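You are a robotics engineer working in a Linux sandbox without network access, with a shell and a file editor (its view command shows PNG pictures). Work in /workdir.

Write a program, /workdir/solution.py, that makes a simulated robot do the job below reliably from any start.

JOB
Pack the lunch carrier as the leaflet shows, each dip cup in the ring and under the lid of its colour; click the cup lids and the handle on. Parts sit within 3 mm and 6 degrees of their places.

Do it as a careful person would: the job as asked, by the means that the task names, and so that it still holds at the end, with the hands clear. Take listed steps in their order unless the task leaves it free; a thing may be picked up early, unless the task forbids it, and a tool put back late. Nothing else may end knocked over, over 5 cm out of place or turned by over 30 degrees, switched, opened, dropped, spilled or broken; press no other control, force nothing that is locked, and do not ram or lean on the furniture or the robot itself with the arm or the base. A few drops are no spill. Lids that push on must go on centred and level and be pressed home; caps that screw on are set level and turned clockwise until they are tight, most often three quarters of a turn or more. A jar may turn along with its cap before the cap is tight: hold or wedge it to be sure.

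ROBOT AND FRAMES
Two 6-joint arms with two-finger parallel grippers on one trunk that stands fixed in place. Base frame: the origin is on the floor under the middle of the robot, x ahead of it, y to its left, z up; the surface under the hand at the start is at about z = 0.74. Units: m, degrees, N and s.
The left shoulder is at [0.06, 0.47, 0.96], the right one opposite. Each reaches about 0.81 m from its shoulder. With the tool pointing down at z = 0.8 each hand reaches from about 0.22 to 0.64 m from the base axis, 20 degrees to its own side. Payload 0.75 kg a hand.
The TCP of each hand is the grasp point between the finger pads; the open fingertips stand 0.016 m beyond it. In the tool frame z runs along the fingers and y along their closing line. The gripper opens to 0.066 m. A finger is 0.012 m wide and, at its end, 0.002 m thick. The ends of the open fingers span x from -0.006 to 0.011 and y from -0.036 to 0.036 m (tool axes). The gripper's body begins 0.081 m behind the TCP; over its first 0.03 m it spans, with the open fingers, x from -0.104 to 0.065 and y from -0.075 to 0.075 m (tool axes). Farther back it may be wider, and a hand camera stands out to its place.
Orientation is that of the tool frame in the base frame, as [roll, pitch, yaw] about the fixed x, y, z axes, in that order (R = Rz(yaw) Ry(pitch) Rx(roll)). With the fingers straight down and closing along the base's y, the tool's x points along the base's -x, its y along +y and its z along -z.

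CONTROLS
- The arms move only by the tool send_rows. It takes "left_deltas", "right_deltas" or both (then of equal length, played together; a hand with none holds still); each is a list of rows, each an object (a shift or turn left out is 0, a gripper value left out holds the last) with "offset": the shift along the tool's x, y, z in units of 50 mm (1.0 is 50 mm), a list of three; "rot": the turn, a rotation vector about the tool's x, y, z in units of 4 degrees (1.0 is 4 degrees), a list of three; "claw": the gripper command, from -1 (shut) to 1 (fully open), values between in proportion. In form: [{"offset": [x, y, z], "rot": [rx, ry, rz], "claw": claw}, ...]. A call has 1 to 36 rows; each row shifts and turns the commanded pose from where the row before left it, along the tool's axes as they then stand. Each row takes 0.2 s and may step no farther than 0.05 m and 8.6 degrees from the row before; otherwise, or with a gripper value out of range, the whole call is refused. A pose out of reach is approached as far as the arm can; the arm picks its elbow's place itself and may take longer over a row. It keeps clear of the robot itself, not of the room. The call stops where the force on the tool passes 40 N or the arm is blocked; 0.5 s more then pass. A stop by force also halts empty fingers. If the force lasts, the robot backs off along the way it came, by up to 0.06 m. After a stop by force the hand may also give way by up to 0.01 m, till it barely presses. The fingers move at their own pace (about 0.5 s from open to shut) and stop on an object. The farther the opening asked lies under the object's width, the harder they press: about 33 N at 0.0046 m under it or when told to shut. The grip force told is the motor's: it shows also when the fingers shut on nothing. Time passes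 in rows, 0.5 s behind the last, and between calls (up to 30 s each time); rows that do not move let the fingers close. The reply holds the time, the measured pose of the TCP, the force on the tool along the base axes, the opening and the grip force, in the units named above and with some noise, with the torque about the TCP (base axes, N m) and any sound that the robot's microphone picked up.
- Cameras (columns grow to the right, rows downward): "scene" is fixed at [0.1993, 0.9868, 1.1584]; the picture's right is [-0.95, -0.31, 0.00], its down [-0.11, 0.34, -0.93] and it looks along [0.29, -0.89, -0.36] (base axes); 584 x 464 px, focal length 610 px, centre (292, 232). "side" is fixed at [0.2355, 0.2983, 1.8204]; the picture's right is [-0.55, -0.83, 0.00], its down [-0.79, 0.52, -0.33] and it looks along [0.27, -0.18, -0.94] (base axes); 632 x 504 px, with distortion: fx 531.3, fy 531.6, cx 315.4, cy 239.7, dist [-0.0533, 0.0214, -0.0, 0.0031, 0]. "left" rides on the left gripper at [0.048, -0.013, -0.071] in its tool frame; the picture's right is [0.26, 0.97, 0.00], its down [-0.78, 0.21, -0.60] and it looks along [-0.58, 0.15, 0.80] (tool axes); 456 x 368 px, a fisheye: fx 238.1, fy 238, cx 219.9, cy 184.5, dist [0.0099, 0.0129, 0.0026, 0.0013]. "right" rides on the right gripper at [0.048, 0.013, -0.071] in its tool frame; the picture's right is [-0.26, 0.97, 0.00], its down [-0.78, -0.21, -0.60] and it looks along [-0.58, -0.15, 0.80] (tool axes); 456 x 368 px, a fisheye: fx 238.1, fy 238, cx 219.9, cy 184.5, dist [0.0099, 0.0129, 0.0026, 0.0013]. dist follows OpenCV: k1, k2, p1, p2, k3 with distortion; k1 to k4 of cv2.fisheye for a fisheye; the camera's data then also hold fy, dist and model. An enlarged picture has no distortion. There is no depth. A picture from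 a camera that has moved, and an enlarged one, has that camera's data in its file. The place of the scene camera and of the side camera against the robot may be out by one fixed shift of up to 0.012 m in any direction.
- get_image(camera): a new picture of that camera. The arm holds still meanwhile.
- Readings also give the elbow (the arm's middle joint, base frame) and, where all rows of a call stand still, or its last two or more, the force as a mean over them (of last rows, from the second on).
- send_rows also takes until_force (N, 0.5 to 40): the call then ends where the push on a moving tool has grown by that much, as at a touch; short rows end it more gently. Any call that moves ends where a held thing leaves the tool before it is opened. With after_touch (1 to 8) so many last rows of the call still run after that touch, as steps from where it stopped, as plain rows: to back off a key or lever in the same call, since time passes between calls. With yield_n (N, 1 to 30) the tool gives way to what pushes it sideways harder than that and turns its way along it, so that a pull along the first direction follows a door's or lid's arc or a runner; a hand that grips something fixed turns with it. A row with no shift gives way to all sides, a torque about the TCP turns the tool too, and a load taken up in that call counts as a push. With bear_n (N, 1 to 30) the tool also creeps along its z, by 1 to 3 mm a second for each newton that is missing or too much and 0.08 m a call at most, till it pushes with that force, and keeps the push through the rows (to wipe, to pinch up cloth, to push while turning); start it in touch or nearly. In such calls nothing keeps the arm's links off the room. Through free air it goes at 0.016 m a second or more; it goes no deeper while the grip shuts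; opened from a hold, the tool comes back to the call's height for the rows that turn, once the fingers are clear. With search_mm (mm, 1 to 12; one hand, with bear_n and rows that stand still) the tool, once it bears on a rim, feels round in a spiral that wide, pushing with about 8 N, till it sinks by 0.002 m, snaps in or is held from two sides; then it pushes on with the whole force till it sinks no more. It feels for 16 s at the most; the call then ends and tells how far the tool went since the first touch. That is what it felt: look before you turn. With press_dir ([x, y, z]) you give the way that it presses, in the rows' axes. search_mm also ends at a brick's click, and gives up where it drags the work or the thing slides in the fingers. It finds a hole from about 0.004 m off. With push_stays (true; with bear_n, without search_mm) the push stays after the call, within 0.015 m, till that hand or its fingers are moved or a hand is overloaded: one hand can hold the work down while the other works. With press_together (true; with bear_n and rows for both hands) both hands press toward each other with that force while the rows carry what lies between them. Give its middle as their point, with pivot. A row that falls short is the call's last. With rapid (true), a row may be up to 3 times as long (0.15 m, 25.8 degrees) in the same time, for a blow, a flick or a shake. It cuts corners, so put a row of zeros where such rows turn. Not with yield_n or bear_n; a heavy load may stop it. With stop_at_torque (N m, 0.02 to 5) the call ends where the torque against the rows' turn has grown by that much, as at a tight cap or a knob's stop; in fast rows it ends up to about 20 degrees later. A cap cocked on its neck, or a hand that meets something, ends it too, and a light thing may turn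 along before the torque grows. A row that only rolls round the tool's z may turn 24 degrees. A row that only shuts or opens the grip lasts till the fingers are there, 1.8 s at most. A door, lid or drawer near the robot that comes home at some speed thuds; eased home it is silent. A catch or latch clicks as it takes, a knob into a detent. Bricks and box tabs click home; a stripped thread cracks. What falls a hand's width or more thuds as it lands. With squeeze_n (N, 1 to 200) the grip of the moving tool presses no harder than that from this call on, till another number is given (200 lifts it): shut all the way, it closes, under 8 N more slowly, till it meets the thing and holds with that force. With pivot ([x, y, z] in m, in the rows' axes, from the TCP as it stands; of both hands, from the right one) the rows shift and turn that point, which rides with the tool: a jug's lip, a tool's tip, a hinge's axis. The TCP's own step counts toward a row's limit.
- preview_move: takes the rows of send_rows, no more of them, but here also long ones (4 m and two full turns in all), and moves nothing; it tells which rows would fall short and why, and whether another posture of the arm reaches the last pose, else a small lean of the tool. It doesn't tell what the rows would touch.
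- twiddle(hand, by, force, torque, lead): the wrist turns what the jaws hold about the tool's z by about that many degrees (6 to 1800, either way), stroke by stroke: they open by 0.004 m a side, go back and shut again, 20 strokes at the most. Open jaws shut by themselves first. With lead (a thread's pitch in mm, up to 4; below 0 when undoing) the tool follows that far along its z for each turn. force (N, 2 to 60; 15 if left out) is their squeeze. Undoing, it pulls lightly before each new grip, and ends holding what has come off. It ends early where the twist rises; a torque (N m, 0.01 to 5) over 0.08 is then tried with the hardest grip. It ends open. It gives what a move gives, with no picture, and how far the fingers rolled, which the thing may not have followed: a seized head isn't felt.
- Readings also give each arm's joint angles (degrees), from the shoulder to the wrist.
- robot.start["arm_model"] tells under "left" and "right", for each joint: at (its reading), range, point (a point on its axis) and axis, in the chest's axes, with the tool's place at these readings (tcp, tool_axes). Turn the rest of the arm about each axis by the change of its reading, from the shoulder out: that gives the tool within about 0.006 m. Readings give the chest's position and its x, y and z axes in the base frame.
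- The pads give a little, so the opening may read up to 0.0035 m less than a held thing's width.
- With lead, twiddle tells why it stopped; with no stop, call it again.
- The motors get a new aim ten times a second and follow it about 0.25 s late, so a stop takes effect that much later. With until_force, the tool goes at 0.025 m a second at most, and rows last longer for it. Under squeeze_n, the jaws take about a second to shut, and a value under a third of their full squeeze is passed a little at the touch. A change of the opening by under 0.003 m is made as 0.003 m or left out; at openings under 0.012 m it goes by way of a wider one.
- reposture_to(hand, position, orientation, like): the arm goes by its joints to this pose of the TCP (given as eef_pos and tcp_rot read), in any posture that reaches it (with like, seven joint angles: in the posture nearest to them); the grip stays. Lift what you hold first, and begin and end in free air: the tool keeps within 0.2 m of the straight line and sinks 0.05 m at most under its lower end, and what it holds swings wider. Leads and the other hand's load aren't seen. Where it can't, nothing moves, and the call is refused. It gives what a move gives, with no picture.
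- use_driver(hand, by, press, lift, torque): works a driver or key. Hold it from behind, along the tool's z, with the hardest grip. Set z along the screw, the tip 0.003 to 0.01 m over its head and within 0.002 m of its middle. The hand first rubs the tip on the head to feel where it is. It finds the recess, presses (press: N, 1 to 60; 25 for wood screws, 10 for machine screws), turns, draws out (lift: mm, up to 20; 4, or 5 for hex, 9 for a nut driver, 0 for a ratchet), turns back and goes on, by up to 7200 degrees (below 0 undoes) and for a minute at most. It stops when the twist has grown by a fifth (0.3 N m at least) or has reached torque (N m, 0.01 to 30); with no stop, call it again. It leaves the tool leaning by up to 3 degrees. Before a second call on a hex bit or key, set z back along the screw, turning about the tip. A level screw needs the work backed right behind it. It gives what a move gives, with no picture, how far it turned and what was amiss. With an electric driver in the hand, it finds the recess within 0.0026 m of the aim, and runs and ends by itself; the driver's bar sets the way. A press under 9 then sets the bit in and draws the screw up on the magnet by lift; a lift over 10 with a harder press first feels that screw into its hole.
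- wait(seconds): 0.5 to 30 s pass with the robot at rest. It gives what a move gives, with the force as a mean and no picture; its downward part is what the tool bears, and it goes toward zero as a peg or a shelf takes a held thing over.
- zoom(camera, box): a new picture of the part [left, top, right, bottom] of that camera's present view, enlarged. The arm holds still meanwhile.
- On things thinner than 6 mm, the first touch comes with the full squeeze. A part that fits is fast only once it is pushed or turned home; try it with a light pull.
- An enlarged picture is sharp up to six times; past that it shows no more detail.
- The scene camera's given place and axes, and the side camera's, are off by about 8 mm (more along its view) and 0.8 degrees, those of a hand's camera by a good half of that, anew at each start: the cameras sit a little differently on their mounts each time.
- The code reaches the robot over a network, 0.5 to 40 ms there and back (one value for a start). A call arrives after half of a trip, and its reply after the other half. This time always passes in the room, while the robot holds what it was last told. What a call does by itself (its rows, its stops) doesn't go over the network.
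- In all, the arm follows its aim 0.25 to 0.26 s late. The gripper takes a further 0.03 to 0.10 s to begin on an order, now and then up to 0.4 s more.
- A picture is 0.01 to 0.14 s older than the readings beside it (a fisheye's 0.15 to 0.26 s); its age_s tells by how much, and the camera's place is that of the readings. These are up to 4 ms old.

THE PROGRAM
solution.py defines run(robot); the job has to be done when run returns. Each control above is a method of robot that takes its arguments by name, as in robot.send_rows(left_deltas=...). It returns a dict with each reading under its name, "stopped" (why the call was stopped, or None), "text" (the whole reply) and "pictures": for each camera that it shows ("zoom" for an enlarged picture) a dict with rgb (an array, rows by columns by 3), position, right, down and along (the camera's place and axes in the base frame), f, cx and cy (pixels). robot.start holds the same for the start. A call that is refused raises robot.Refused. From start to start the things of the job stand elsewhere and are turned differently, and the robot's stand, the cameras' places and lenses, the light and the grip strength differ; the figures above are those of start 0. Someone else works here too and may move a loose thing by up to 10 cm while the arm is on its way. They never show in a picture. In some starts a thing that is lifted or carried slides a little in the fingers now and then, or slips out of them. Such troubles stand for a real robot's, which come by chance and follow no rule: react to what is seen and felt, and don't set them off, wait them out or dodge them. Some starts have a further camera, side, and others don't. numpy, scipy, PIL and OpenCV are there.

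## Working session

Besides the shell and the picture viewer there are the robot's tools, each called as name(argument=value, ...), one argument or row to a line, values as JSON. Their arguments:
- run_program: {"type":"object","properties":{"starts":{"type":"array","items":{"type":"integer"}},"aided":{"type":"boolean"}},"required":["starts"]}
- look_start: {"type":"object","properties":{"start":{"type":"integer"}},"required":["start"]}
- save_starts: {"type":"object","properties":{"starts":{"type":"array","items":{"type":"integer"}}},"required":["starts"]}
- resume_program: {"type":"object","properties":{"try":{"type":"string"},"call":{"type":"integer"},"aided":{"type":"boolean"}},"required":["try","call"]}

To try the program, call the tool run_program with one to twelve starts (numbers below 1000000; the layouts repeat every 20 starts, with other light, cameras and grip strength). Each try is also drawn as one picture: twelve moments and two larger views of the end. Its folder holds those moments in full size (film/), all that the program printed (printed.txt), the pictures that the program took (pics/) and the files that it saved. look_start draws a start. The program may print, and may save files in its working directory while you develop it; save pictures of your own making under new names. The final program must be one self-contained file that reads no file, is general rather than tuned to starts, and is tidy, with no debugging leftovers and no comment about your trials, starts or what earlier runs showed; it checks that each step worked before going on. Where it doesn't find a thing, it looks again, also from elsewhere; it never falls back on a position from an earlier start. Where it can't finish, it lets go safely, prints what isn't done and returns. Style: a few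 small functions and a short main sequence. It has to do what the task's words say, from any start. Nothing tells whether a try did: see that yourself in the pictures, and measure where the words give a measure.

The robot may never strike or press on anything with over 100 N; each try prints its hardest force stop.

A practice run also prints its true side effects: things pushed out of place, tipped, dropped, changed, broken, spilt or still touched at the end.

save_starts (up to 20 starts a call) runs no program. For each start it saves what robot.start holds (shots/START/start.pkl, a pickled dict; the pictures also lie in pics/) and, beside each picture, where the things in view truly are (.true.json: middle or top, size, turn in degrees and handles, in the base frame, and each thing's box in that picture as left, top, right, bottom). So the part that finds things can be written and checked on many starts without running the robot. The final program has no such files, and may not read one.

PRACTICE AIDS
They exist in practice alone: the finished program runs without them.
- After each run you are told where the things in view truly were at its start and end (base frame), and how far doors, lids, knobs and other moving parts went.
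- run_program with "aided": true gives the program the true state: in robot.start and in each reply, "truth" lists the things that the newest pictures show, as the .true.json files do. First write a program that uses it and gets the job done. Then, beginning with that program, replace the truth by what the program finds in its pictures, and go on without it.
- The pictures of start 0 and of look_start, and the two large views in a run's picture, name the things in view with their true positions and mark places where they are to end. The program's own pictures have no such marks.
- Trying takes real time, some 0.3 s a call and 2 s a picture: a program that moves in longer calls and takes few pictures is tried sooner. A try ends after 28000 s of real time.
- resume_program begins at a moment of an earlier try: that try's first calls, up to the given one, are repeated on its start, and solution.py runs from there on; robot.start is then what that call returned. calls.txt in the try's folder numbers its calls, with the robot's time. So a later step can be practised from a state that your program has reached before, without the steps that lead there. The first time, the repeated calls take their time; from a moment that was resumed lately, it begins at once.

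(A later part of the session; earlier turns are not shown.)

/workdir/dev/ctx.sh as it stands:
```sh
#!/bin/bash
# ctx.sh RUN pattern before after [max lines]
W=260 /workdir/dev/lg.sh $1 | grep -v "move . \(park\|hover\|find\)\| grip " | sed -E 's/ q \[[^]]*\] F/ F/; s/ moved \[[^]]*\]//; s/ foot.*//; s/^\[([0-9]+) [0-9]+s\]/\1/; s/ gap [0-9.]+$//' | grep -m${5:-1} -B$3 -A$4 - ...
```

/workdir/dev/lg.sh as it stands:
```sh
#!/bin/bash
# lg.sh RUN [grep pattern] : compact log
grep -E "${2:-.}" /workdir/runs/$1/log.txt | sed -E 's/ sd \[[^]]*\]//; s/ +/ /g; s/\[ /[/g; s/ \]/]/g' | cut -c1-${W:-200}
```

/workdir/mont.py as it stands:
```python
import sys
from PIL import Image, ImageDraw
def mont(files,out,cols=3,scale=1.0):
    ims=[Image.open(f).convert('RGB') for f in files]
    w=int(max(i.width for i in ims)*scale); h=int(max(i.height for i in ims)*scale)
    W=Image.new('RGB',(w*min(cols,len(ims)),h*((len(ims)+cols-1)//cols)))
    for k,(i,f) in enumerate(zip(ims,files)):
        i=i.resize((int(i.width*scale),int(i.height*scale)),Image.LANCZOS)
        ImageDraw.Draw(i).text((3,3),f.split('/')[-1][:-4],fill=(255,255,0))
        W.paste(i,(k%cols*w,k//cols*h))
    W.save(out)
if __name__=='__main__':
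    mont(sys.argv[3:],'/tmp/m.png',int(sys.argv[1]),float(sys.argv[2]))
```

run_program(
  starts=[40,41,42,43,44,45,46,47,48,49],
  aided=true,
)

```text
start 40: the program ran to its end; ended at 867 s after 555 calls; force stops 0; side effects: none; picture: runs/040_start40/film.png
truly, at the start (base frame, m): carrier frame middle [0.491, 0.145, 0.824], turned -114.0 degrees; blue rice tin middle [0.45, 0.48, 0.769], turned -90.0 degrees; red adobo tin middle [0.61, 0.48, 0.769], turned -90.0 degrees; yellow dip tin middle [0.433, -0.064, 0.769], turned 90.0 degrees; red dip cup middle [0.631, 0.297, 0.757], turned 140.0 degrees; yellow dip cup middle [0.386, 0.337, 0.757], turned 89.0 degrees; green dip cup middle [0.558, 0.357, 0.757], turned 140.0 degrees; carrier lid middle [0.595, -0.09, 0.759], turned 1.0 degrees; red cup lid middle [0.453, 0.353, 0.749], turned 71.0 degrees; yellow cup lid middle [0.6, -0.322, 0.745], turned 6.0 degrees; green cup lid middle [0.673, -0.237, 0.749], turned -16.0 degrees; carrier handle middle [0.475, -0.24, 0.775], turned 0.0 degrees; carrier lid tray middle [0.53, -0.14, 0.748], turned -90.0 degrees; rice and adobo tray middle [0.53, 0.43, 0.746], turned -90.0 degrees
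truly, at the end (base frame, m): carrier frame middle [0.407, 0.116, 0.824], turned 1.0 degrees; blue rice tin middle [0.407, 0.116, 0.772], turned -178.0 degrees; red adobo tin middle [0.407, 0.116, 0.817], turned -179.0 degrees; yellow dip tin middle [0.407, 0.116, 0.862], turned -178.0 degrees; red dip cup middle [0.436, 0.133, 0.858], turned -153.0 degrees; yellow dip cup middle [0.408, 0.082, 0.858], turned 40.0 degrees; green dip cup middle [0.377, 0.131, 0.858], turned -48.0 degrees; carrier lid middle [0.406, 0.115, 0.897], turned 49.0 degrees; red cup lid middle [0.436, 0.133, 0.871], turned 28.0 degrees; yellow cup lid middle [0.408, 0.082, 0.871], turned 4.0 degrees; green cup lid middle [0.377, 0.131, 0.871], turned -121.0 degrees; carrier handle middle [0.407, 0.116, 0.922], turned 1.0 degrees; rice and adobo tray middle [0.53, 0.43, 0.746], turned -90.0 degrees
Trouble: the yellow cup has moved.

start 41: the program ran to its end; ended at 946 s after 587 calls; force stops 0; side effects: none; picture: runs/040_start41/film.png
truly, at the start (base frame, m): carrier frame middle [0.486, 0.112, 0.824], turned -5.0 degrees; blue rice tin middle [0.35, 0.43, 0.769], turned -90.0 degrees; red adobo tin middle [0.51, 0.43, 0.769], turned -90.0 degrees; yellow dip tin middle [0.333, -0.108, 0.769], turned -84.0 degrees; red dip cup middle [0.572, 0.309, 0.757], turned 117.0 degrees; yellow dip cup middle [0.322, 0.306, 0.757], turned -108.0 degrees; green dip cup middle [0.465, 0.285, 0.757], turned -90.0 degrees; carrier lid middle [0.508, -0.125, 0.759], turned 83.0 degrees; red cup lid middle [0.397, 0.285, 0.749], turned -90.0 degrees; yellow cup lid middle [0.426, -0.373, 0.745], turned -71.0 degrees; green cup lid middle [0.543, -0.248, 0.749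], turned -170.0 degrees; carrier handle middle [0.339, -0.294, 0.755], turned 118.0 degrees; carrier lid tray middle [0.43, -0.19, 0.748], turned -90.0 degrees; rice and adobo tray middle [0.43, 0.38, 0.746], turned -90.0 degrees; lunch carrier leaflet middle [0.722, 0.11, 0.873], turned -92.0 degrees
truly, at the end (base frame, m): carrier frame middle [0.302, 0.072, 0.824], turned 3.0 degrees; blue rice tin middle [0.302, 0.071, 0.772], turned -177.0 degrees; red adobo tin middle [0.303, 0.072, 0.817], turned -177.0 degrees; yellow dip tin middle [0.303, 0.072, 0.862], turned 3.0 degrees; red dip cup middle [0.276, 0.053, 0.858], turned -41.0 degrees; yellow dip cup middle [0.302, 0.105, 0.858], turned 6.0 degrees; green dip cup middle [0.334, 0.056, 0.858], turned -96.0 degrees; carrier lid middle [0.304, 0.072, 0.898], turned 104.0 degrees; red cup lid middle [0.276, 0.053, 0.871], turned -118.0 degrees; yellow cup lid middle [0.302, 0.105, 0.871], turned -102.0 degrees; green cup lid middle [0.334, 0.056, 0.871], turned 163.0 degrees; carrier handle middle [0.303, 0.072, 0.922], turned -177.0 degrees; rice and adobo tray middle [0.429, 0.381, 0.746], turned -90.0 degrees; carrier lid tray middle [0.43, -0.19, 0.748], turned -90.0 degrees
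Trouble: the yellow tin is not where it was.

start 42: the program ran to its end; ended at 948 s after 594 calls; force stops 0; side effects: none; picture: runs/040_start42/film.png
truly, at the start (base frame, m): carrier frame middle [0.455, 0.142, 0.824], turned -116.0 degrees; blue rice tin middle [0.427, 0.517, 0.769], turned 166.0 degrees; red adobo tin middle [0.61, 0.48, 0.769], turned -90.0 degrees; yellow dip tin middle [0.45, -0.095, 0.769], turned -90.0 degrees; red dip cup middle [0.725, 0.448, 0.754], turned 37.0 degrees; yellow dip cup middle [0.396, 0.341, 0.757], turned -180.0 degrees; green dip cup middle [0.565, 0.335, 0.757], turned -90.0 degrees; carrier lid middle [0.61, -0.09, 0.759], turned -90.0 degrees; red cup lid middle [0.496, 0.319, 0.749], turned -111.0 degrees; yellow cup lid middle [0.595, -0.238, 0.749], turned -90.0 degrees; green cup lid middle [0.65, -0.26, 0.749], turned 97.0 degrees; carrier handle middle [0.475, -0.24, 0.775], turned 0.0 degrees; carrier lid tray middle [0.53, -0.14, 0.748], turned -90.0 degrees
truly, at the end (base frame, m): carrier frame middle [0.409, 0.127, 0.824], turned 2.0 degrees; blue rice tin middle [0.409, 0.126, 0.772], turned 3.0 degrees; red adobo tin middle [0.409, 0.126, 0.817], turned -178.0 degrees; yellow dip tin middle [0.409, 0.126, 0.862], turned 2.0 degrees; red dip cup middle [0.381, 0.107, 0.858], turned -122.0 degrees; yellow dip cup middle [0.407, 0.159, 0.858], turned -79.0 degrees; green dip cup middle [0.44, 0.11, 0.858], turned -121.0 degrees; carrier lid middle [0.409, 0.125, 0.897], turned -72.0 degrees; red cup lid middle [0.381, 0.107, 0.871], turned -138.0 degrees; yellow cup lid middle [0.407, 0.159, 0.871], turned 152.0 degrees; green cup lid middle [0.44, 0.11, 0.871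], turned 134.0 degrees; carrier handle middle [0.409, 0.127, 0.922], turned 2.0 degrees; rice and adobo tray middle [0.531, 0.427, 0.746], turned -90.0 degrees
Trouble: the yellow tin does not slip into place.

start 43: the program ran to its end; ended at 837 s after 539 calls; force stops 0; side effects: none; picture: runs/040_start43/film.png
truly, at the start (base frame, m): carrier frame middle [0.397, 0.097, 0.824], turned -55.0 degrees; blue rice tin middle [0.35, 0.43, 0.769], turned -90.0 degrees; red adobo tin middle [0.51, 0.43, 0.769], turned -90.0 degrees; yellow dip tin middle [0.335, -0.166, 0.769], turned 87.0 degrees; red dip cup middle [0.56, 0.29, 0.757], turned 3.0 degrees; yellow dip cup middle [0.287, 0.267, 0.757], turned -143.0 degrees; green dip cup middle [0.465, 0.285, 0.757], turned -90.0 degrees; carrier lid middle [0.52, -0.106, 0.759], turned -83.0 degrees; red cup lid middle [0.397, 0.285, 0.749], turned -90.0 degrees; yellow cup lid middle [0.435, -0.377, 0.745], turned -77.0 degrees; green cup lid middle [0.568, -0.298, 0.749], turned -79.0 degrees; carrier handle middle [0.375, -0.29, 0.775], turned 0.0 degrees; carrier lid tray middle [0.43, -0.19, 0.748], turned -90.0 degrees; rice and adobo tray middle [0.43, 0.38, 0.746], turned -90.0 degrees; lunch carrier leaflet middle [0.716, 0.064, 0.873], turned -89.0 degrees
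truly, at the end (base frame, m): carrier frame middle [0.304, 0.08, 0.824], turned 3.0 degrees; blue rice tin middle [0.304, 0.08, 0.772], turned -177.0 degrees; red adobo tin middle [0.305, 0.08, 0.817], turned -177.0 degrees; yellow dip tin middle [0.305, 0.08, 0.862], turned -177.0 degrees; red dip cup middle [0.333, 0.098, 0.858], turned 45.0 degrees; yellow dip cup middle [0.307, 0.045, 0.858], turned 140.0 degrees; green dip cup middle [0.274, 0.094, 0.858], turned 87.0 degrees; carrier lid middle [0.305, 0.081, 0.897], turned -66.0 degrees; red cup lid middle [0.333, 0.098, 0.871], turned 47.0 degrees; yellow cup lid middle [0.307, 0.045, 0.871], turned -44.0 degrees; green cup lid middle [0.274, 0.094, 0.871], turned 18.0 degrees; carrier handle middle [0.304, 0.08, 0.922], turned 3.0 degrees; rice and adobo tray middle [0.429, 0.38, 0.746], turned -90.0 degrees; carrier lid tray middle [0.43, -0.186, 0.748], turned -89.0 degrees

start 44: the program ran to its end; ended at 1561 s after 979 calls; force stops 1, the hardest at 46 N; side effects: none; picture: runs/040_start44/film.png
truly, at the start (base frame, m): carrier frame middle [0.405, 0.12, 0.824], turned -7.0 degrees; blue rice tin middle [0.396, 0.466, 0.769], turned -2.0 degrees; red adobo tin middle [0.56, 0.43, 0.769], turned -90.0 degrees; yellow dip tin middle [0.421, -0.105, 0.769], turned 94.0 degrees; red dip cup middle [0.58, 0.285, 0.757], turned -90.0 degrees; yellow dip cup middle [0.425, 0.326, 0.757], turned -150.0 degrees; green dip cup middle [0.515, 0.285, 0.757], turned -90.0 degrees; carrier lid middle [0.574, -0.11, 0.759], turned 92.0 degrees; red cup lid middle [0.438, 0.254, 0.749], turned -91.0 degrees; yellow cup lid middle [0.519, -0.376, 0.745], turned -24.0 degrees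; green cup lid middle [0.605, -0.265, 0.749], turned -90.0 degrees; carrier handle middle [0.384, -0.28, 0.775], turned 137.0 degrees; carrier lid tray middle [0.48, -0.19, 0.748], turned -90.0 degrees; rice and adobo tray middle [0.48, 0.38, 0.746], turned -90.0 degrees
truly, at the end (base frame, m): carrier frame middle [0.42, 0.025, 0.824], turned -57.0 degrees; blue rice tin middle [0.42, 0.025, 0.772], turned -56.0 degrees; red adobo tin middle [0.421, 0.026, 0.817], turned 123.0 degrees; yellow dip tin middle [0.418, 0.025, 0.865], turned 123.0 degrees; red dip cup middle [0.448, 0.01, 0.858], turned -123.0 degrees; yellow dip cup middle [0.389, 0.006, 0.865], turned -41.0 degrees; green dip cup middle [0.415, 0.059, 0.86], turned 22.0 degrees; carrier lid middle [0.422, 0.027, 0.9], turned 66.0 degrees; red cup lid middle [0.449, 0.01, 0.87], turned -13.0 degrees; yellow cup lid middle [0.391, 0.007, 0.877], turned -64.0 degrees; green cup lid middle [0.416, 0.059, 0.872], turned 14.0 degrees; carrier handle middle [0.388, -0.014, 0.912], turned 162.0 degrees; rice and adobo tray middle [0.484, 0.383, 0.746], turned -90.0 degrees; carrier lid tray middle [0.479, -0.209, 0.748], turned -89.0 degrees
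Trouble: the blue tin is caught on its way down.
Trouble: the yellow cup does not slip into place.
Trouble: the fingers missed the yellow cup.
Trouble: the fingers missed the yellow cup.
Trouble: the yellow cup does not slip into place.
Trouble: the fingers missed the yellow cup.
Trouble: the fingers missed the yellow cup.
Trouble: the fingers missed the yellow cup.
Trouble: the green cap does not sit well.
Trouble: the lid does not slip into place.
Trouble: the handle does not slip into place.
Trouble: the handle does not slip into place.
Trouble: the right arm stopped: stopped in row 9 (right hand): the arm was blocked; the commanded pose is now the measured one.
Trouble: the right arm stopped: stopped in row 8 (right hand): the arm was blocked; the commanded pose is now the measured one.
Trouble: the right arm stopped: stopped in row 9 (right hand): the arm was blocked; the commanded pose is now the measured one.
Trouble: the right arm stopped: stopped in row 9 (right hand): the arm was blocked; the commanded pose is now the measured one.
Trouble: the right arm stopped: stopped in row 9 (right hand): the arm was blocked; the commanded pose is now the measured one.
Trouble: the right arm stopped: stopped in row 8 (right hand): the held thing left the tool; the commanded pose is now the measured one.
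NOT DONE 12 ['handle']

start 45: the program ran to its end; ended at 854 s after 543 calls; force stops 0; side effects: none; picture: runs/040_start45/film.png
truly, at the start (base frame, m): carrier frame middle [0.465, 0.112, 0.824], turned 12.0 degrees; blue rice tin middle [0.45, 0.43, 0.769], turned -90.0 degrees; red adobo tin middle [0.61, 0.43, 0.769], turned -90.0 degrees; yellow dip tin middle [0.427, -0.116, 0.769], turned 65.0 degrees; red dip cup middle [0.637, 0.26, 0.757], turned -109.0 degrees; yellow dip cup middle [0.427, 0.304, 0.757], turned 81.0 degrees; green dip cup middle [0.565, 0.285, 0.757], turned -90.0 degrees; carrier lid middle [0.61, -0.14, 0.759], turned -90.0 degrees; red cup lid middle [0.481, 0.263, 0.749], turned 95.0 degrees; yellow cup lid middle [0.595, -0.288, 0.749], turned -90.0 degrees; green cup lid middle [0.649, -0.292, 0.749], turned 93.0 degrees; carrier handle middle [0.475, -0.29, 0.775], turned 0.0 degrees; rice and adobo tray middle [0.53, 0.38, 0.746], turned -90.0 degrees; carrier lid tray middle [0.53, -0.19, 0.748], turned -90.0 degrees
truly, at the end (base frame, m): carrier frame middle [0.414, 0.079, 0.824], turned 2.0 degrees; blue rice tin middle [0.414, 0.079, 0.772], turned -177.0 degrees; red adobo tin middle [0.414, 0.079, 0.817], turned -177.0 degrees; yellow dip tin middle [0.413, 0.078, 0.862], turned 2.0 degrees; red dip cup middle [0.385, 0.059, 0.858], turned 159.0 degrees; yellow dip cup middle [0.412, 0.112, 0.858], turned -166.0 degrees; green dip cup middle [0.444, 0.062, 0.858], turned -103.0 degrees; carrier lid middle [0.414, 0.078, 0.897], turned -57.0 degrees; red cup lid middle [0.385, 0.059, 0.871], turned -132.0 degrees; yellow cup lid middle [0.412, 0.112, 0.871], turned -115.0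 degrees; green cup lid middle [0.444, 0.062, 0.871], turned -133.0 degrees; carrier handle middle [0.414, 0.079, 0.922], turned 2.0 degrees; rice and adobo tray middle [0.531, 0.38, 0.746], turned -90.0 degrees; carrier lid tray middle [0.528, -0.191, 0.748], turned -89.0 degrees

start 46: the program ran to its end; ended at 1050 s after 677 calls; force stops 0; side effects: none; picture: runs/040_start46/film.png
truly, at the start (base frame, m): carrier frame middle [0.48, 0.03, 0.824], turned -11.0 degrees; blue rice tin middle [0.35, 0.33, 0.769], turned -90.0 degrees; red adobo tin middle [0.51, 0.33, 0.769], turned -90.0 degrees; yellow dip tin middle [0.35, -0.245, 0.769], turned -90.0 degrees; red dip cup middle [0.555, 0.176, 0.757], turned 147.0 degrees; yellow dip cup middle [0.296, 0.192, 0.757], turned -29.0 degrees; green dip cup middle [0.457, 0.167, 0.757], turned 31.0 degrees; carrier lid middle [0.51, -0.24, 0.759], turned -90.0 degrees; red cup lid middle [0.397, 0.185, 0.749], turned -90.0 degrees; yellow cup lid middle [0.471, -0.344, 0.749], turned 76.0 degrees; green cup lid middle [0.555, -0.365, 0.749], turned -90.0 degrees; carrier handle middle [0.375, -0.39, 0.775], turned 0.0 degrees; carrier lid tray middle [0.43, -0.29, 0.748], turned -90.0 degrees; rice and adobo tray middle [0.43, 0.28, 0.746], turned -90.0 degrees; lunch carrier leaflet middle [0.719, 0.104, 0.873], turned -93.0 degrees
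truly, at the end (base frame, m): carrier frame middle [0.292, -0.006, 0.824], turned 1.0 degrees; blue rice tin middle [0.292, -0.006, 0.772], turned -179.0 degrees; red adobo tin middle [0.292, -0.007, 0.817], turned -179.0 degrees; yellow dip tin middle [0.291, -0.007, 0.862], turned 1.0 degrees; red dip cup middle [0.262, -0.024, 0.858], turned 9.0 degrees; yellow dip cup middle [0.291, 0.027, 0.858], turned 94.0 degrees; green dip cup middle [0.321, -0.024, 0.858], turned 37.0 degrees; carrier lid middle [0.292, -0.007, 0.897], turned 119.0 degrees; red cup lid middle [0.262, -0.024, 0.871], turned 146.0 degrees; yellow cup lid middle [0.291, 0.027, 0.871], turned 32.0 degrees; green cup lid middle [0.321, -0.024, 0.871], turned -89.0 degrees; carrier handle middle [0.292, -0.006, 0.922], turned -179.0 degrees; rice and adobo tray middle [0.429, 0.278, 0.746], turned -90.0 degrees; carrier lid tray middle [0.436, -0.288, 0.748], turned -89.0 degrees
Trouble: the red cap does not slip into place.
Trouble: the handle was not found.

start 47: the program ran to its end; ended at 935 s after 592 calls; force stops 0; side effects: none; picture: runs/040_start47/film.png
truly, at the start (base frame, m): carrier frame middle [0.471, 0.096, 0.824], turned -12.0 degrees; blue rice tin middle [0.4, 0.43, 0.769], turned -90.0 degrees; red adobo tin middle [0.56, 0.43, 0.769], turned -90.0 degrees; yellow dip tin middle [0.4, -0.145, 0.769], turned -90.0 degrees; red dip cup middle [0.592, 0.303, 0.757], turned -17.0 degrees; yellow dip cup middle [0.368, 0.305, 0.757], turned -58.0 degrees; green dip cup middle [0.515, 0.285, 0.757], turned -90.0 degrees; carrier lid middle [0.56, -0.14, 0.759], turned -90.0 degrees; red cup lid middle [0.454, 0.265, 0.749], turned -78.0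 degrees; yellow cup lid middle [0.545, -0.243, 0.749], turned 176.0 degrees; green cup lid middle [0.605, -0.265, 0.749], turned -90.0 degrees; carrier handle middle [0.365, -0.289, 0.755], turned -6.0 degrees; rice and adobo tray middle [0.48, 0.38, 0.746], turned -90.0 degrees; carrier lid tray middle [0.48, -0.19, 0.748], turned -90.0 degrees; lunch carrier leaflet middle [0.767, 0.172, 0.873], turned -91.0 degrees
truly, at the end (base frame, m): carrier frame middle [0.357, 0.079, 0.824], turned 0.0 degrees; blue rice tin middle [0.357, 0.078, 0.772], turned 179.0 degrees; red adobo tin middle [0.358, 0.079, 0.817], turned 180.0 degrees; yellow dip tin middle [0.358, 0.079, 0.862], turned 0.0 degrees; red dip cup middle [0.329, 0.062, 0.858], turned 165.0 degrees; yellow dip cup middle [0.359, 0.113, 0.858], turned 52.0 degrees; green dip cup middle [0.388, 0.062, 0.858], turned -101.0 degrees; carrier lid middle [0.357, 0.079, 0.897], turned -61.0 degrees; red cup lid middle [0.329, 0.062, 0.871], turned 100.0 degrees; yellow cup lid middle [0.359, 0.113, 0.871], turned -62.0 degrees; green cup lid middle [0.388, 0.062, 0.871], turned -153.0 degrees; carrier handle middle [0.357, 0.079, 0.922], turned 180.0 degrees; rice and adobo tray middle [0.48, 0.379, 0.746], turned -90.0 degrees; carrier lid tray middle [0.48, -0.19, 0.748], turned -90.0 degrees
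Trouble: the red cap does not slip into place.

start 48: the program ran to its end; ended at 910 s after 583 calls; force stops 0; side effects: none; picture: runs/040_start48/film.png
truly, at the start (base frame, m): carrier frame middle [0.441, 0.147, 0.824], turned -108.0 degrees; blue rice tin middle [0.35, 0.48, 0.769], turned -90.0 degrees; red adobo tin middle [0.527, 0.44, 0.769], turned 1.0 degrees; yellow dip tin middle [0.35, -0.095, 0.769], turned -90.0 degrees; red dip cup middle [0.57, 0.303, 0.757], turned -5.0 degrees; yellow dip cup middle [0.285, 0.357, 0.757], turned -38.0 degrees; green dip cup middle [0.464, 0.313, 0.757], turned 39.0 degrees; carrier lid middle [0.51, -0.09, 0.759], turned -90.0 degrees; red cup lid middle [0.363, 0.358, 0.749], turned 91.0 degrees; yellow cup lid middle [0.497, -0.191, 0.749], turned 7.0 degrees; green cup lid middle [0.555, -0.215, 0.749], turned -90.0 degrees; carrier handle middle [0.375, -0.24, 0.775], turned 0.0 degrees; carrier lid tray middle [0.43, -0.14, 0.748], turned -90.0 degrees; rice and adobo tray middle [0.43, 0.43, 0.746], turned -90.0 degrees; lunch carrier leaflet middle [0.723, 0.044, 0.873], turned -94.0 degrees
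truly, at the end (base frame, m): carrier frame middle [0.316, 0.13, 0.824], turned 5.0 degrees; blue rice tin middle [0.317, 0.13, 0.772], turned -175.0 degrees; red adobo tin middle [0.317, 0.13, 0.817], turned 6.0 degrees; yellow dip tin middle [0.317, 0.129, 0.862], turned -175.0 degrees; red dip cup middle [0.345, 0.149, 0.858], turned 31.0 degrees; yellow dip cup middle [0.32, 0.095, 0.858], turned -168.0 degrees; green dip cup middle [0.286, 0.143, 0.858], turned -167.0 degrees; carrier lid middle [0.317, 0.128, 0.897], turned -117.0 degrees; red cup lid middle [0.345, 0.149, 0.871], turned -102.0 degrees; yellow cup lid middle [0.32, 0.095, 0.871], turned -45.0 degrees; green cup lid middle [0.286, 0.143, 0.871], turned 91.0 degrees; carrier handle middle [0.316, 0.13, 0.922], turned 5.0 degrees; rice and adobo tray middle [0.431, 0.43, 0.746], turned -90.0 degrees; carrier lid tray middle [0.43, -0.139, 0.748], turned -90.0 degrees
Trouble: the left arm stopped: stopped in row 6 (left hand): the held thing left the tool; the commanded pose is now the measured one.

start 49: the program ran to its end; ended at 759 s after 480 calls; force stops 0; side effects: none; picture: runs/040_start49/film.png
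truly, at the start (base frame, m): carrier frame middle [0.495, 0.129, 0.824], turned -177.0 degrees; blue rice tin middle [0.4, 0.48, 0.769], turned -90.0 degrees; red adobo tin middle [0.56, 0.48, 0.769], turned -90.0 degrees; yellow dip tin middle [0.4, -0.095, 0.769], turned -90.0 degrees; red dip cup middle [0.556, 0.348, 0.757], turned 36.0 degrees; yellow dip cup middle [0.355, 0.32, 0.757], turned -162.0 degrees; green dip cup middle [0.481, 0.24, 0.754], turned 134.0 degrees; carrier lid middle [0.56, -0.09, 0.759], turned -90.0 degrees; red cup lid middle [0.447, 0.335, 0.749], turned -90.0 degrees; yellow cup lid middle [0.545, -0.238, 0.749], turned -90.0 degrees; green cup lid middle [0.605, -0.215, 0.749], turned -90.0 degrees; carrier handle middle [0.425, -0.24, 0.775], turned 0.0 degrees; carrier lid tray middle [0.48, -0.14, 0.748], turned -90.0 degrees; rice and adobo tray middle [0.48, 0.43, 0.746], turned -90.0 degrees
truly, at the end (base frame, m): carrier frame middle [0.349, 0.113, 0.824], turned -177.0 degrees; blue rice tin middle [0.349, 0.113, 0.772], turned -177.0 degrees; red adobo tin middle [0.349, 0.113, 0.817], turned -177.0 degrees; yellow dip tin middle [0.35, 0.112, 0.862], turned 3.0 degrees; red dip cup middle [0.321, 0.094, 0.858], turned -114.0 degrees; yellow dip cup middle [0.349, 0.146, 0.858], turned -39.0 degrees; green dip cup middle [0.381, 0.096, 0.858], turned 151.0 degrees; carrier lid middle [0.56, -0.09, 0.759], turned -90.0 degrees; red cup lid middle [0.496, 0.322, 0.749], turned -119.0 degrees; yellow cup lid middle [0.481, 0.55, 0.749], turned -105.0 degrees; green cup lid middle [0.35, 0.384, 0.749], turned 135.0 degrees; carrier handle middle [0.425, -0.24, 0.775], turned 0.0 degrees; rice and adobo tray middle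 [0.48, 0.43, 0.746], turned -90.0 degrees; carrier lid tray middle [0.48, -0.14, 0.748], turned -90.0 degrees
Trouble: the red cup has moved.
Trouble: the left arm stopped: stopped in row 9 (left hand): the held thing left the tool; the commanded pose is now the measured one.
Trouble: the red cap has to be taken in another way.
Trouble: the red cap has to be taken in another way.
Trouble: the red cap has to be taken in another way.
Trouble: the red cap has to be taken in another way.
Trouble: the red cap has to be taken in another way.
Trouble: the red cap has to be taken in another way.
Trouble: the red cap has to be taken in another way.
NOT DONE 8 ['red cap']
```

```bash
cd /workdir/dev; ./ctx.sh 040_start49 "held thing left" 14 32 1
```

```text
399 fit#115 track<centre_on green cup q 0.80 [383.4 98.6 844.7] yaw -28.9 lean [0.6 0.] | true [381. 96. 859.] yaw 151.0 tilt 1
401 move l let_go to [373.7 102. 924.9] miss [1.1 -0.7 -1.1] 0.4deg F [-0.2 0.5 -6.1]
402 fit#116 confirm<confirm green cup q 0.81 [383.4 99. 843.3] yaw -29.1 lean [0.5 -1.8] | true [381. 96. 858.] yaw 151.0 tilt 0
402 CONFIRM green cup [3.8 -0.3 0.8] [-1.3 1.3 -0.] proud 1.3
402 STEP 8 cap_cup ['red cap'] cpu 95
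402 plan red cap 0.2s left start [447.8 338.4 744.] yaw 75.0 lean [-0. 0.] axis [0.0, 0.0, -1.0] goal [322.7 100. 865.1] yaw -149.1 lean [-0. -0.] cle
407 fit#117 examine<pick_up red cap q 0.62 [446.8 336.9 742.7] yaw 75.0 lean [-0.9 -0.] | true [447. 335. 749.] yaw -90.0 tilt 0
408 move l pick_up to [447.7 339.8 810.7] miss [0.4 -0.1 -0.2] 0.2deg F [3.7 -0.5 3.8]
410 fit#118 pick_up<fetch red cap q 0.72 [446.5 336.7 743.5] yaw 75.0 lean [-0.1 -0.1] | true [447. 335. 749.] yaw -90.0 tilt 0
411 move l pick_up to [447.4 340. 786.5] miss [0.5 0.4 0.] 0.1deg F [3.3 -2.3 4.9]
412 move l pick_up to [447.4 340. 761.5] miss [0.4 0. 0.1] 0.1deg F [3.2 -0.5 3.6]
414 move l pick_up to [447.7 339.9 801.] miss [1.9 -1.3 -0.3] 0.2deg F [-2.7 1.7 -6.9]
415 SOUND heard 'thud'
415 HEARD heard: thud
stopped in row 9 (left hand): the held thing left the tool; the commanded pose is now th
415 STOPPED stopped in row 9 (left hand): the held thing left the tool; the commanded pose is now the measured one
415 move l centre_on to [449.6 338.6 1020.] miss [-1.3 0.9 1.6] 0.4deg F [6.2 -2.1 4.7]
415 PRINT Trouble: the left arm stopped: stopped in row 9 (left hand): the held thing left the tool; the commanded pose is now the measured one. [' se
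418 ANCHOR
419 move l let_go to [447.9 339.5 1071.3] miss [-0. 0.5 0.8] 0.1deg F [-11.6 4.6 -8.2]
423 fit#119 examine<scan red cap q 0.70 [500.3 326.9 738.1] yaw -0.1 lean [-3.9 1.1] | true [496. 322. 749.] yaw -119.0 tilt 180
424 fit#120 examine<scan red cap q 0.64 [321.3 100.9 858.9] yaw -149.1 lean [2. 2.2] | true [496. 322. 749.] yaw -119.0 tilt 180
424 plan red cap 1.3s left start [319.7 105.2 865.1] yaw 15.9 lean [0. 0.] axis [0.0, 0.0, -1.0] goal [322.7 100. 865.1] yaw -149.1 lean [-0. -0.] cle
428 fit#121 examine<pick_up red cap q 0.73 [321.9 97. 852.9] yaw 15.9 lean [3.1 -1.5] | true [496. 322. 749.] yaw -119.0 tilt 180
428 PRINT Trouble: the red cap has to be taken in another way. [" arm, goal = fetch(bench, name, goals, 0.07, colour + ' ring', colour + ' cup')", ' p
430 move l let_go to [326. 107.3 997.7] miss [1.1 -0.6 -3.6] 0.3deg F [-1.7 1.6 -7.7]
432 plan red cap 0.2s left start [322.6 98.3 852.8] yaw 30.9 lean [0. -0.] axis [0.0, 0.0, -1.0] goal [322.7 100. 865.1] yaw -149.1 lean [-0. -0.] cle
436 fit#122 examine<pick_up red cap q 0.71 [322.3 96.4 854.] yaw 30.9 lean [3.3 -1.1] | true [496. 322. 749.] yaw -119.0 tilt 180
436 PRINT Trouble: the red cap has to be taken in another way. [" arm, goal = fetch(bench, name, goals, 0.07, colour + ' ring', colour + ' cup')", ' p
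438 move l let_go to [329.1 102.4 984.] miss [0.2 0.1 -4.4] 0.4deg F [-1.4 1. -7.2]
440 plan red cap 0.2s left start [322.7 97.8 854.] yaw 30.9 lean [0. -0.] axis [0.0, 0.0, -1.0] goal [322.7 100. 865.1] yaw -149.1 lean [-0. -0.] clea
444 fit#123 examine<pick_up red cap q 0.73 [322.1 96.4 854.3] yaw 30.9 lean [1.3 1.3] | true [496. 322. 749.] yaw -119.0 tilt 180
444 PRINT Trouble: the red cap has to be taken in another way. [" arm, goal = fetch(bench, name, goals, 0.07, colour + ' ring', colour + ' cup')", ' p
446 move l let_go to [327.2 100.5 985.3] miss [-0.3 -0.1 -2.4] 0.4deg F [-1.5 1.8 -7.3]
448 plan red cap 0.2s left start [321.6 97. 854.3] yaw 30.9 lean [0. 0.] axis [0.0, 0.0, -1.0] goal [322.7 100. 865.1] yaw -149.1 lean [-0. -0.] clear
452 fit#124 examine<pick_up red cap q 0.72 [321.9 97. 854.2] yaw 31.0 lean [1.7 1.9] | true [496. 322. 749.] yaw -119.0 tilt 180
452 PRINT Trouble: the red cap has to be taken in another way. [" arm, goal = fetch(bench, name, goals, 0.07, colour + ' ring', colour + ' cup')", ' p
454 move l let_go to [325.3 101.9 985.9] miss [1. -1.2 -4.2] 0.4deg F [-1.4 2.2 -8.]
456 plan red cap 0.2s left start [321.1 97.8 854.2] yaw 30.9 lean [0. 0.] axis [0.0, 0.0, -1.0] goal [322.7 100. 865.1] yaw -149.1 lean [-0. -0.] clea
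460 fit#125 examine<pick_up red cap q 0.72 [321.8 96.8 854.5] yaw 30.9 lean [2.4 -0.2] | true [496. 322. 749.] yaw -119.0 tilt 180
460 PRINT Trouble: the red cap has to be taken in another way. [" arm, goal = fetch(bench, name, goals, 0.07, colour + ' ring', colour + ' cup')", ' p
462 move l let_go to [325.3 103.3 984.3] miss [0.5 1. -2.9] 0.4deg F [-1.3 1.5 -6.8]
464 plan red cap 0.2s left start [321.9 97.8 854.5] yaw 30.9 lean [0. -0.] axis [0.0, 0.0, -1.0] goal [322.7 100. 865.1] yaw -149.1 lean [-0. -0.] cle
468 fit#126 examine<pick_up red cap q 0.72 [321.8 96.9 853.9] yaw 30.9 lean [0.9 0.3] | true [496. 322. 749.] yaw -119.0 tilt 180
468 PRINT Trouble: the red cap has to be taken in another way. [" arm, goal = fetch(bench, name, goals, 0.07, colour + ' ring', colour + ' cup')", ' p
470 move l let_go to [325.8 102.9 984.] miss [2.2 -1.3 -2.5] 0.4deg F [-2.5 2.1 -7.8]
472 plan red cap 0.2s left start [321.7 97.3 853.9] yaw 30.9 lean [0. 0.] axis [0.0, 0.0, -1.0] goal [322.7 100. 865.1] yaw -149.1 lean [-0. -0.] clea
```

```bash
cd /workdir/dev; ./ctx.sh 040_start44 "PRINT" 52 22 1
```

```text
115 move l set_down to [457.3 369.6 758.9] miss [0.7 -0.8 1.9] 0.2deg F [-3.2 -0.3 11.2]
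117 move l let_go to [458. 368.6 810.6] miss [-0.3 -0. -1.7] 0.1deg F [-1.1 0.2 -7.3]
118 fit#32 examine<set_down green cap q 0.61 [458.5 371.3 743.6] yaw -105.0 lean [1.8 0.5] | true [459. 373. 749.] yaw -180.0 tilt 0
118 plan frame 0.4s left start [403.9 117.9 740.] yaw 173.2 lean [0. -0.] axis [0.0, 0.0, -1.0] goal [350. 61.8 740.] yaw 180.0 lean [0. 0.] clear 74 
123 fit#33 examine<pick_up frame q 0.78 [402.6 116.2 741.7] yaw 173.6 lean [0. -0.2] | true [405. 120. 824.] yaw -7.0 tilt 0
124 move l pick_up to [327.4 121.5 935.7] miss [-1.5 -0.3 -1.2] 0.2deg F [9.3 -11.9 0.1]
126 fit#34 pick_up<fetch frame q 0.76 [402.4 116.7 741.2] yaw 173.3 lean [0.1 -0.1] | true [405. 120. 824.] yaw -7.0 tilt 0
127 move l pick_up to [327. 122.4 925.3] miss [0.3 0.1 1.9] 0.4deg F [0.4 -2.2 5.6]
128 move l pick_up to [326.9 122.4 885.3] miss [0.6 -0.2 0.7] 0.1deg F [0.9 -2. 4.4]
130 move l pick_up to [327.2 122.4 925.3] miss [-1.9 0.8 -4.4] 0.8deg F [-0.8 1.5 -4.]
131 move l set_down to [325.3 123.2 1020.] miss [-0.5 0.4 -5.2] 0.6deg F [0. -1.2 -11.3]
132 move l set_down to [274.3 58.5 1020.] miss [0.8 -0.2 -2.1] 0.3deg F [-6.4 13.9 -9.3]
133 move l set_down to [274.3 58.5 929.] miss [-0.2 0.3 -0.3] 0.5deg F [-0.3 -1.6 0.8]
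134 fit#35 track<set_down frame q 0.74 [341.7 61.7 754.1] yaw -179.3 lean [1. -1.] | true [349. 66. 838.] yaw 1.0 tilt 3
135 move l set_down to [282.6 58.6 902.] miss [-3.4 -4.6 9.] 1.4deg F [-1.7 -2.5 15.4]
136 move l set_down to [282.6 58.6 882.] miss [-3.6 -5.5 17.5] 2.1deg F [-7.4 2. 20.9]
137 SHORT row 1 (row 1: the arm can't take that pose from this posture; short by 0.0 m and 3.0 degrees)
138 move l let_go to [278.7 54.4 949.6] miss [1.7 5. 2.9] 3.6deg F [-1.1 0.1 -7.]
139 fit#36 examine<set_down frame q 0.77 [355.1 60.7 743.5] yaw -177.3 lean [0.1 -0.] | true [358. 65. 824.] yaw 3.0 tilt 0
139 STEP 2 lower_on ['blue tin'] cpu 57
139 plan blue tin 0.1s left start [394.4 462.3 744.] yaw -1.8 lean [-0. -0.] axis [0.0, 0.0, -1.0] goal [355.1 61. 750.5] yaw 2.7 lean [0. -0.] clear 
144 fit#37 examine<pick_up blue tin q 0.77 [395.6 466. 743.2] yaw -1.5 lean [0.1 0.3] | true [396. 466. 769.] yaw -2.0 tilt 0
145 move l pick_up to [400.2 529.1 842.2] miss [14. -3. -15.4] 2.9deg F [-10.2 -2. 2.1]
147 fit#38 pick_up<fetch blue tin q 0.67 [395.4 467.4 744.4] yaw -1.4 lean [0.1 -0.4] | true [396. 466. 769.] yaw -2.0 tilt 0
148 move l pick_up to [400.9 530.4 818.2] miss [9.1 -5.8 -16.7] 2.4deg F [2. 1.5 4.6]
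149 move l pick_up to [400.7 530.4 793.2] miss [9. -6.6 -7.6] 2.6deg F [-0.3 0.3 30.7]
151 move l pick_up to [412.1 525.9 826.3] miss [3.7 -5.2 -24.3] 2.4deg F [-0.5 -0.5 -12.4]
152 move l lower_on to [415.8 520.7 1020.] miss [-5.9 9.9 -22.1] 1.7deg F [1.4 0.5 -10.3]
153 move l lower_on to [367.2 120.4 1020.] miss [-6.4 15.8 12.6] 2.9deg F [-9.9 12.3 -9.5]
154 move l lower_on to [367.2 120.4 965.3] miss [-10.4 6.9 5.7] 1.9deg F [1.9 -1.4 2.7]
156 move r watch to [335.5 -96.9 1020.] miss [1.6 -1.4 3.6] 0.3deg F [-7.7 -12.1 -5.5]
157 move r watch to [335.5 -96.9 990.1] miss [-0.7 0.6 1.4] 0.4deg F [1.6 1.2 4.8]
158 fit#39 track<watch blue tin q 0.72 [358.3 65.6 923.2] yaw 8.5 lean [2.1 1.2] | true [355. 68. 952.] yaw 9.0 tilt 2
159 fit#40 see_past<watch frame q 0.79 [360.3 60. 737.1] yaw -177.0 lean [0.4 -0.] | true [358. 65. 824.] yaw 3.0 tilt 0
160 fit#41 track<watch blue tin q 0.67 [358.5 65.7 924.8] yaw 8.6 lean [1.9 1.2] | true [355. 68. 952.] yaw 9.0 tilt 2
161 move l descend to [365.6 121.5 945.9] miss [-2.5 5.3 8.8] 2.4deg F [-8.9 10. -6.2]
162 fit#42 track<descend blue tin q 0.66 [359.5 66.2 909.6] yaw 2.3 lean [1.1 2.4] | true [356. 68. 937.] yaw 3.0 tilt 2
162 MISS blue tin h 153 [-0.7 4.7 12.] [-1.2 -2.4 -0.7]
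163 move l descend to [365.2 121.3 924.7] miss [-4.2 0.5 8.1] 2.1deg F [-8.6 8.1 -2.9]
164 fit#43 track<descend blue tin q 0.67 [358.1 60.7 889.2] yaw 3.9 lean [1.6 0.8] | true [355. 63. 916.] yaw 4.0 tilt 1
164 MISS blue tin h 134 [-2.4 -0.8 10.5] [-1.7 -0.7 0.9]
165 move l steer to [361. 121.8 946.8] miss [-2.4 3.5 7.3] 1.4deg F [3.3 -2.9 -9.7]
166 move l descend to [365. 121.4 924.] miss [-0.4 3.1 6.] 1.4deg F [-10.3 12.3 -5.9]
167 fit#44 track<descend blue tin q 0.69 [360.2 64.5 884.6] yaw 2.6 lean [0.4 1.3] | true [357. 66. 912.] yaw 3.0 tilt 1
167 MISS blue tin h 134 [-0. 2.9 5.9] [-0.4 -1.3 -0.4]
168 move l steer to [364.6 124.5 944.] miss [-2.4 2.1 9.] 1.6deg F [5.3 -7. -7.7]
169 move l descend to [365.4 121.4 924.3] miss [-1.2 0.2 4.4] 0.9deg F [-9.3 12.3 -5.2]
170 fit#45 track<descend blue tin q 0.68 [359.4 61.4 883.6] yaw 3.0 lean [0.7 0.6] | true [357. 63. 911.] yaw 3.0 tilt 1
170 MISS blue tin h 134 [-1. -0.2 4.9] [-0.8 -0.6 0.1]
171 move l descend to [365.8 121.2 910.5] miss [-6. 5.1 1.] 0.4deg F [-0.4 0.2 10.4]
172 fit#46 track<descend blue tin q 0.68 [354.7 64. 871.8] yaw 2.6 lean [5.5 0.5] | true [352. 68. 899.] yaw 3.0 tilt 5
172 MISS blue tin h 120 [-5.6 2.7 7.1] [-5.6 -0.2 -0.3]
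172 PRINT Trouble: the blue tin is caught on its way down. ['Traceback (most recent call last):', ' ~~~~^^^^^^^^^^^^^^^^^^^']
174 move r let_go to [334.2 -96.9 1037.5] miss [0.3 0.6 -3.3] 0.3deg F [-6.3 -9. -5.8]
177 move l recover to [359.8 126.3 1020.] miss [-5.6 10. 8.9] 1.5deg F [0.1 -1.3 -10.5]
178 move l set_down to [404.4 519.9 1020.] miss [1.6 8.3 -14.2] 2.4deg F [-11.9 -2.7 -6.1]
179 move l set_down to [404.4 519.9 834.5] miss [-1. -5.2 -22.8] 3.5deg F [3.2 0.9 2.5]
180 fit#47 track<set_down blue tin q 0.37 [389.3 455.3 770.7] yaw -2.1 lean [-1.3 -0.2] | true [388. 455. 790.] yaw -2.0 tilt 6
180 fit#48 track<set_down blue tin q 0.61 [386.5 458.5 765.6] yaw -6.9 lean [-4.7 -3.1] | true [388. 455. 790.] yaw -2.0 tilt 6
181 move l set_down to [412.3 523.7 807.5] miss [-7.3 -8.3 -21.3] 4.3deg F [-8.2 -1. 12.1]
182 move l set_down to [412.3 523.7 787.5] miss [4.2 -5.4 -1.6] 1.2deg F [0.6 -3. 23.6]
184 move l let_go to [415.8 515. 837.1] miss [13.6 -3.3 -6.6] 1.7deg F [-0.9 0.9 -7.7]
185 fit#49 examine<set_down blue tin q 0.61 [401.2 458. 744.9] yaw -4.8 lean [-0.1 -0.5] | true [402. 457. 769.] yaw -5.0 tilt 0
190 fit#50 examine<scan blue tin q 0.77 [398.2 454.5 744.4] yaw 175.4 lean [-0.2 -0.5] | true [402. 457. 769.] yaw -5.0 tilt 0
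190 plan blue tin 2.0s left start [400. 453.7 744.] yaw -4.6 lean [-0. -0.] axis [0.0, 0.0, -1.0] goal [360.4 61.6 745.1] yaw 2.9 lean [0. 0.] clear 2
194 fit#51 examine<pick_up blue tin q 0.73 [402.2 456.7 742.8] yaw -4.8 lean [0.1 0.5] | true [402. 457. 769.] yaw -5.0 tilt 0
195 move l pick_up to [410.1 519.3 841.7] miss [16.6 -5.8 -4.5] 1.1deg F [-9.5 -1.4 2.9]
197 fit#52 pick_up<fetch blue tin q 0.69 [401.7 458.3 743.8] yaw -4.8 lean [0.2 0.3] | true [402. 457. 769.] yaw -5.0 tilt 0
198 move l pick_up to [410. 521.1 817.6] miss [3.2 -5.5 -12.5] 1.8deg F [2.9 -0.3 5.1]
199 move l pick_up to [410.1 521. 792.6] miss [3.1 -4.9 -7.1] 2.0deg F [1.7 0.8 23.8]
201 move l pick_up to [415.5 517.8 825.7] miss [10.4 -3.9 -10.9] 1.4deg F [0.1 -1.1 -12.2]
202 move l lower_on to [425.9 513.9 1020.] miss [-5.8 12.5 -5.9] 2.5deg F [1. 0.1 -10.8]
203 move l lower_on to [366.3 122.3 1020.] miss [-10.3 12.7 24.3] 3.8deg F [-9.8 12.5 -10.7]
204 move l lower_on to [366.3 122.3 959.7] miss [-6. 15.7 7.4] 2.3deg F [-1.2 0.6 0.8]
206 move r watch to [340.8 -96.3 1020.] miss [0.9 -0. 0.7] 0.3deg F [-7.6 -11.2 -5.4]
```

```bash
cd /workdir/dev; ./ctx.sh 040_start48 "held thing left" 5 9 1; grep -n "SHORT" ../runs/0[34]*/log.txt | cut -c1-170 | tail -12; ls ../runs/040_start49/ | grep -v "^f0" | head -30; cd ..; python mont.py 3 0.9 runs/040_start49/f0117.jpg runs/040_start49/f0119.jpg runs/040_start49/f0120.jpg
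```

```text
263 fit#76 examine<pick_up red cup q 0.85 [569.7 301.3 746.6] yaw -45.0 lean [0.3 1.] | true [570. 303. 757.] yaw -4.0 tilt 0
264 move l pick_up to [561.9 308.7 825.8] miss [1.2 1.3 -0.3] 0.1deg F [2.6 -1.2 4.6]
266 fit#77 pick_up<fetch red cup q 0.86 [569.6 301.5 746.4] yaw -45.0 lean [0. 0.2] | true [570. 303. 757.] yaw -4.0 tilt 0
267 move l pick_up to [565.7 305.2 801.2] miss [1.6 0.2 1.7] 0.2deg F [-12.3 4.3 2.9]
268 move l pick_up to [569.5 301.5 776.8] miss [0.6 -0.3 -0.5] 0.2deg F [-13. 4.4 4.4]
270 STOPPED stopped in row 6 (left hand): the held thing left the tool; the commanded pose is now the measured one
270 move l pick_up to [571. 300.2 816.2] miss [-1.2 0.3 -6.1] 0.5deg F [1.1 -0.9 -0.4]
270 PRINT Trouble: the left arm stopped: stopped in row 6 (left hand): the held thing left the tool; the commanded pose is now the measured one. [' se
273 ANCHOR
274 move l let_go to [562.5 307.5 859.] miss [-0.6 -0.1 -4.9] 0.8deg F [15.5 -5.7 -4.4]
279 fit#78 examine<scan red cup q 0.86 [569.8 291.7 742.1] yaw -0.0 lean [0.1 -0.8] | true [570. 296. 758.] yaw -45.0 tilt 0
279 plan red cup 0.4s left start [568.7 291.6 744.] yaw -45.0 lean [0. -0.] axis [0.21, 0.0, -0.98] goal [341. 141.8 845.6] yaw 32.5 lean [-0. -0.] cl
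283 fit#79 examine<pick_up red cup q 0.86 [570.2 294. 746.6] yaw -45.0 lean [0.7 1.8] | true [570. 296. 758.] yaw -45.0 tilt 0
284 move l pick_up to [562.1 301.7 825.8] miss [-1. -0.2 -1.4] 0.2deg F [3.1 -1.1 3.7]
286 fit#80 pick_up<fetch red cup q 0.86 [569.6 294.2 746.4] yaw -45.0 lean [0.1 0.2] | true [570. 296. 758.] yaw -45.0 tilt 0
../runs/036_start18/log.txt:146:[144 263s]    SHORT row 4 (row 4: the arm would meet the robot's body; short by 0.005 m and 0.0 degrees)
../runs/038_start24/log.txt:1296:[1051 1646s]    SHORT row 1 (row 1: joint 4 at its end (1 is at the shoulder); short by 0.012 m and 2.0 degrees)
../runs/040_start44/log.txt:139:[137 230s]    SHORT row 1 (row 1: the arm can't take that pose from this posture; short by 0.0 m and 3.0 degrees)
calls.txt
film
film.png
fits.pkl
log.txt
moves.pkl
pics
printed.txt
solution.py
state0.pkl
state1.pkl
state2.pkl
state3.pkl
state4.pkl
state5.pkl
state6.pkl
state7.pkl
state8.pkl
state9.pkl
wr.pkl
```

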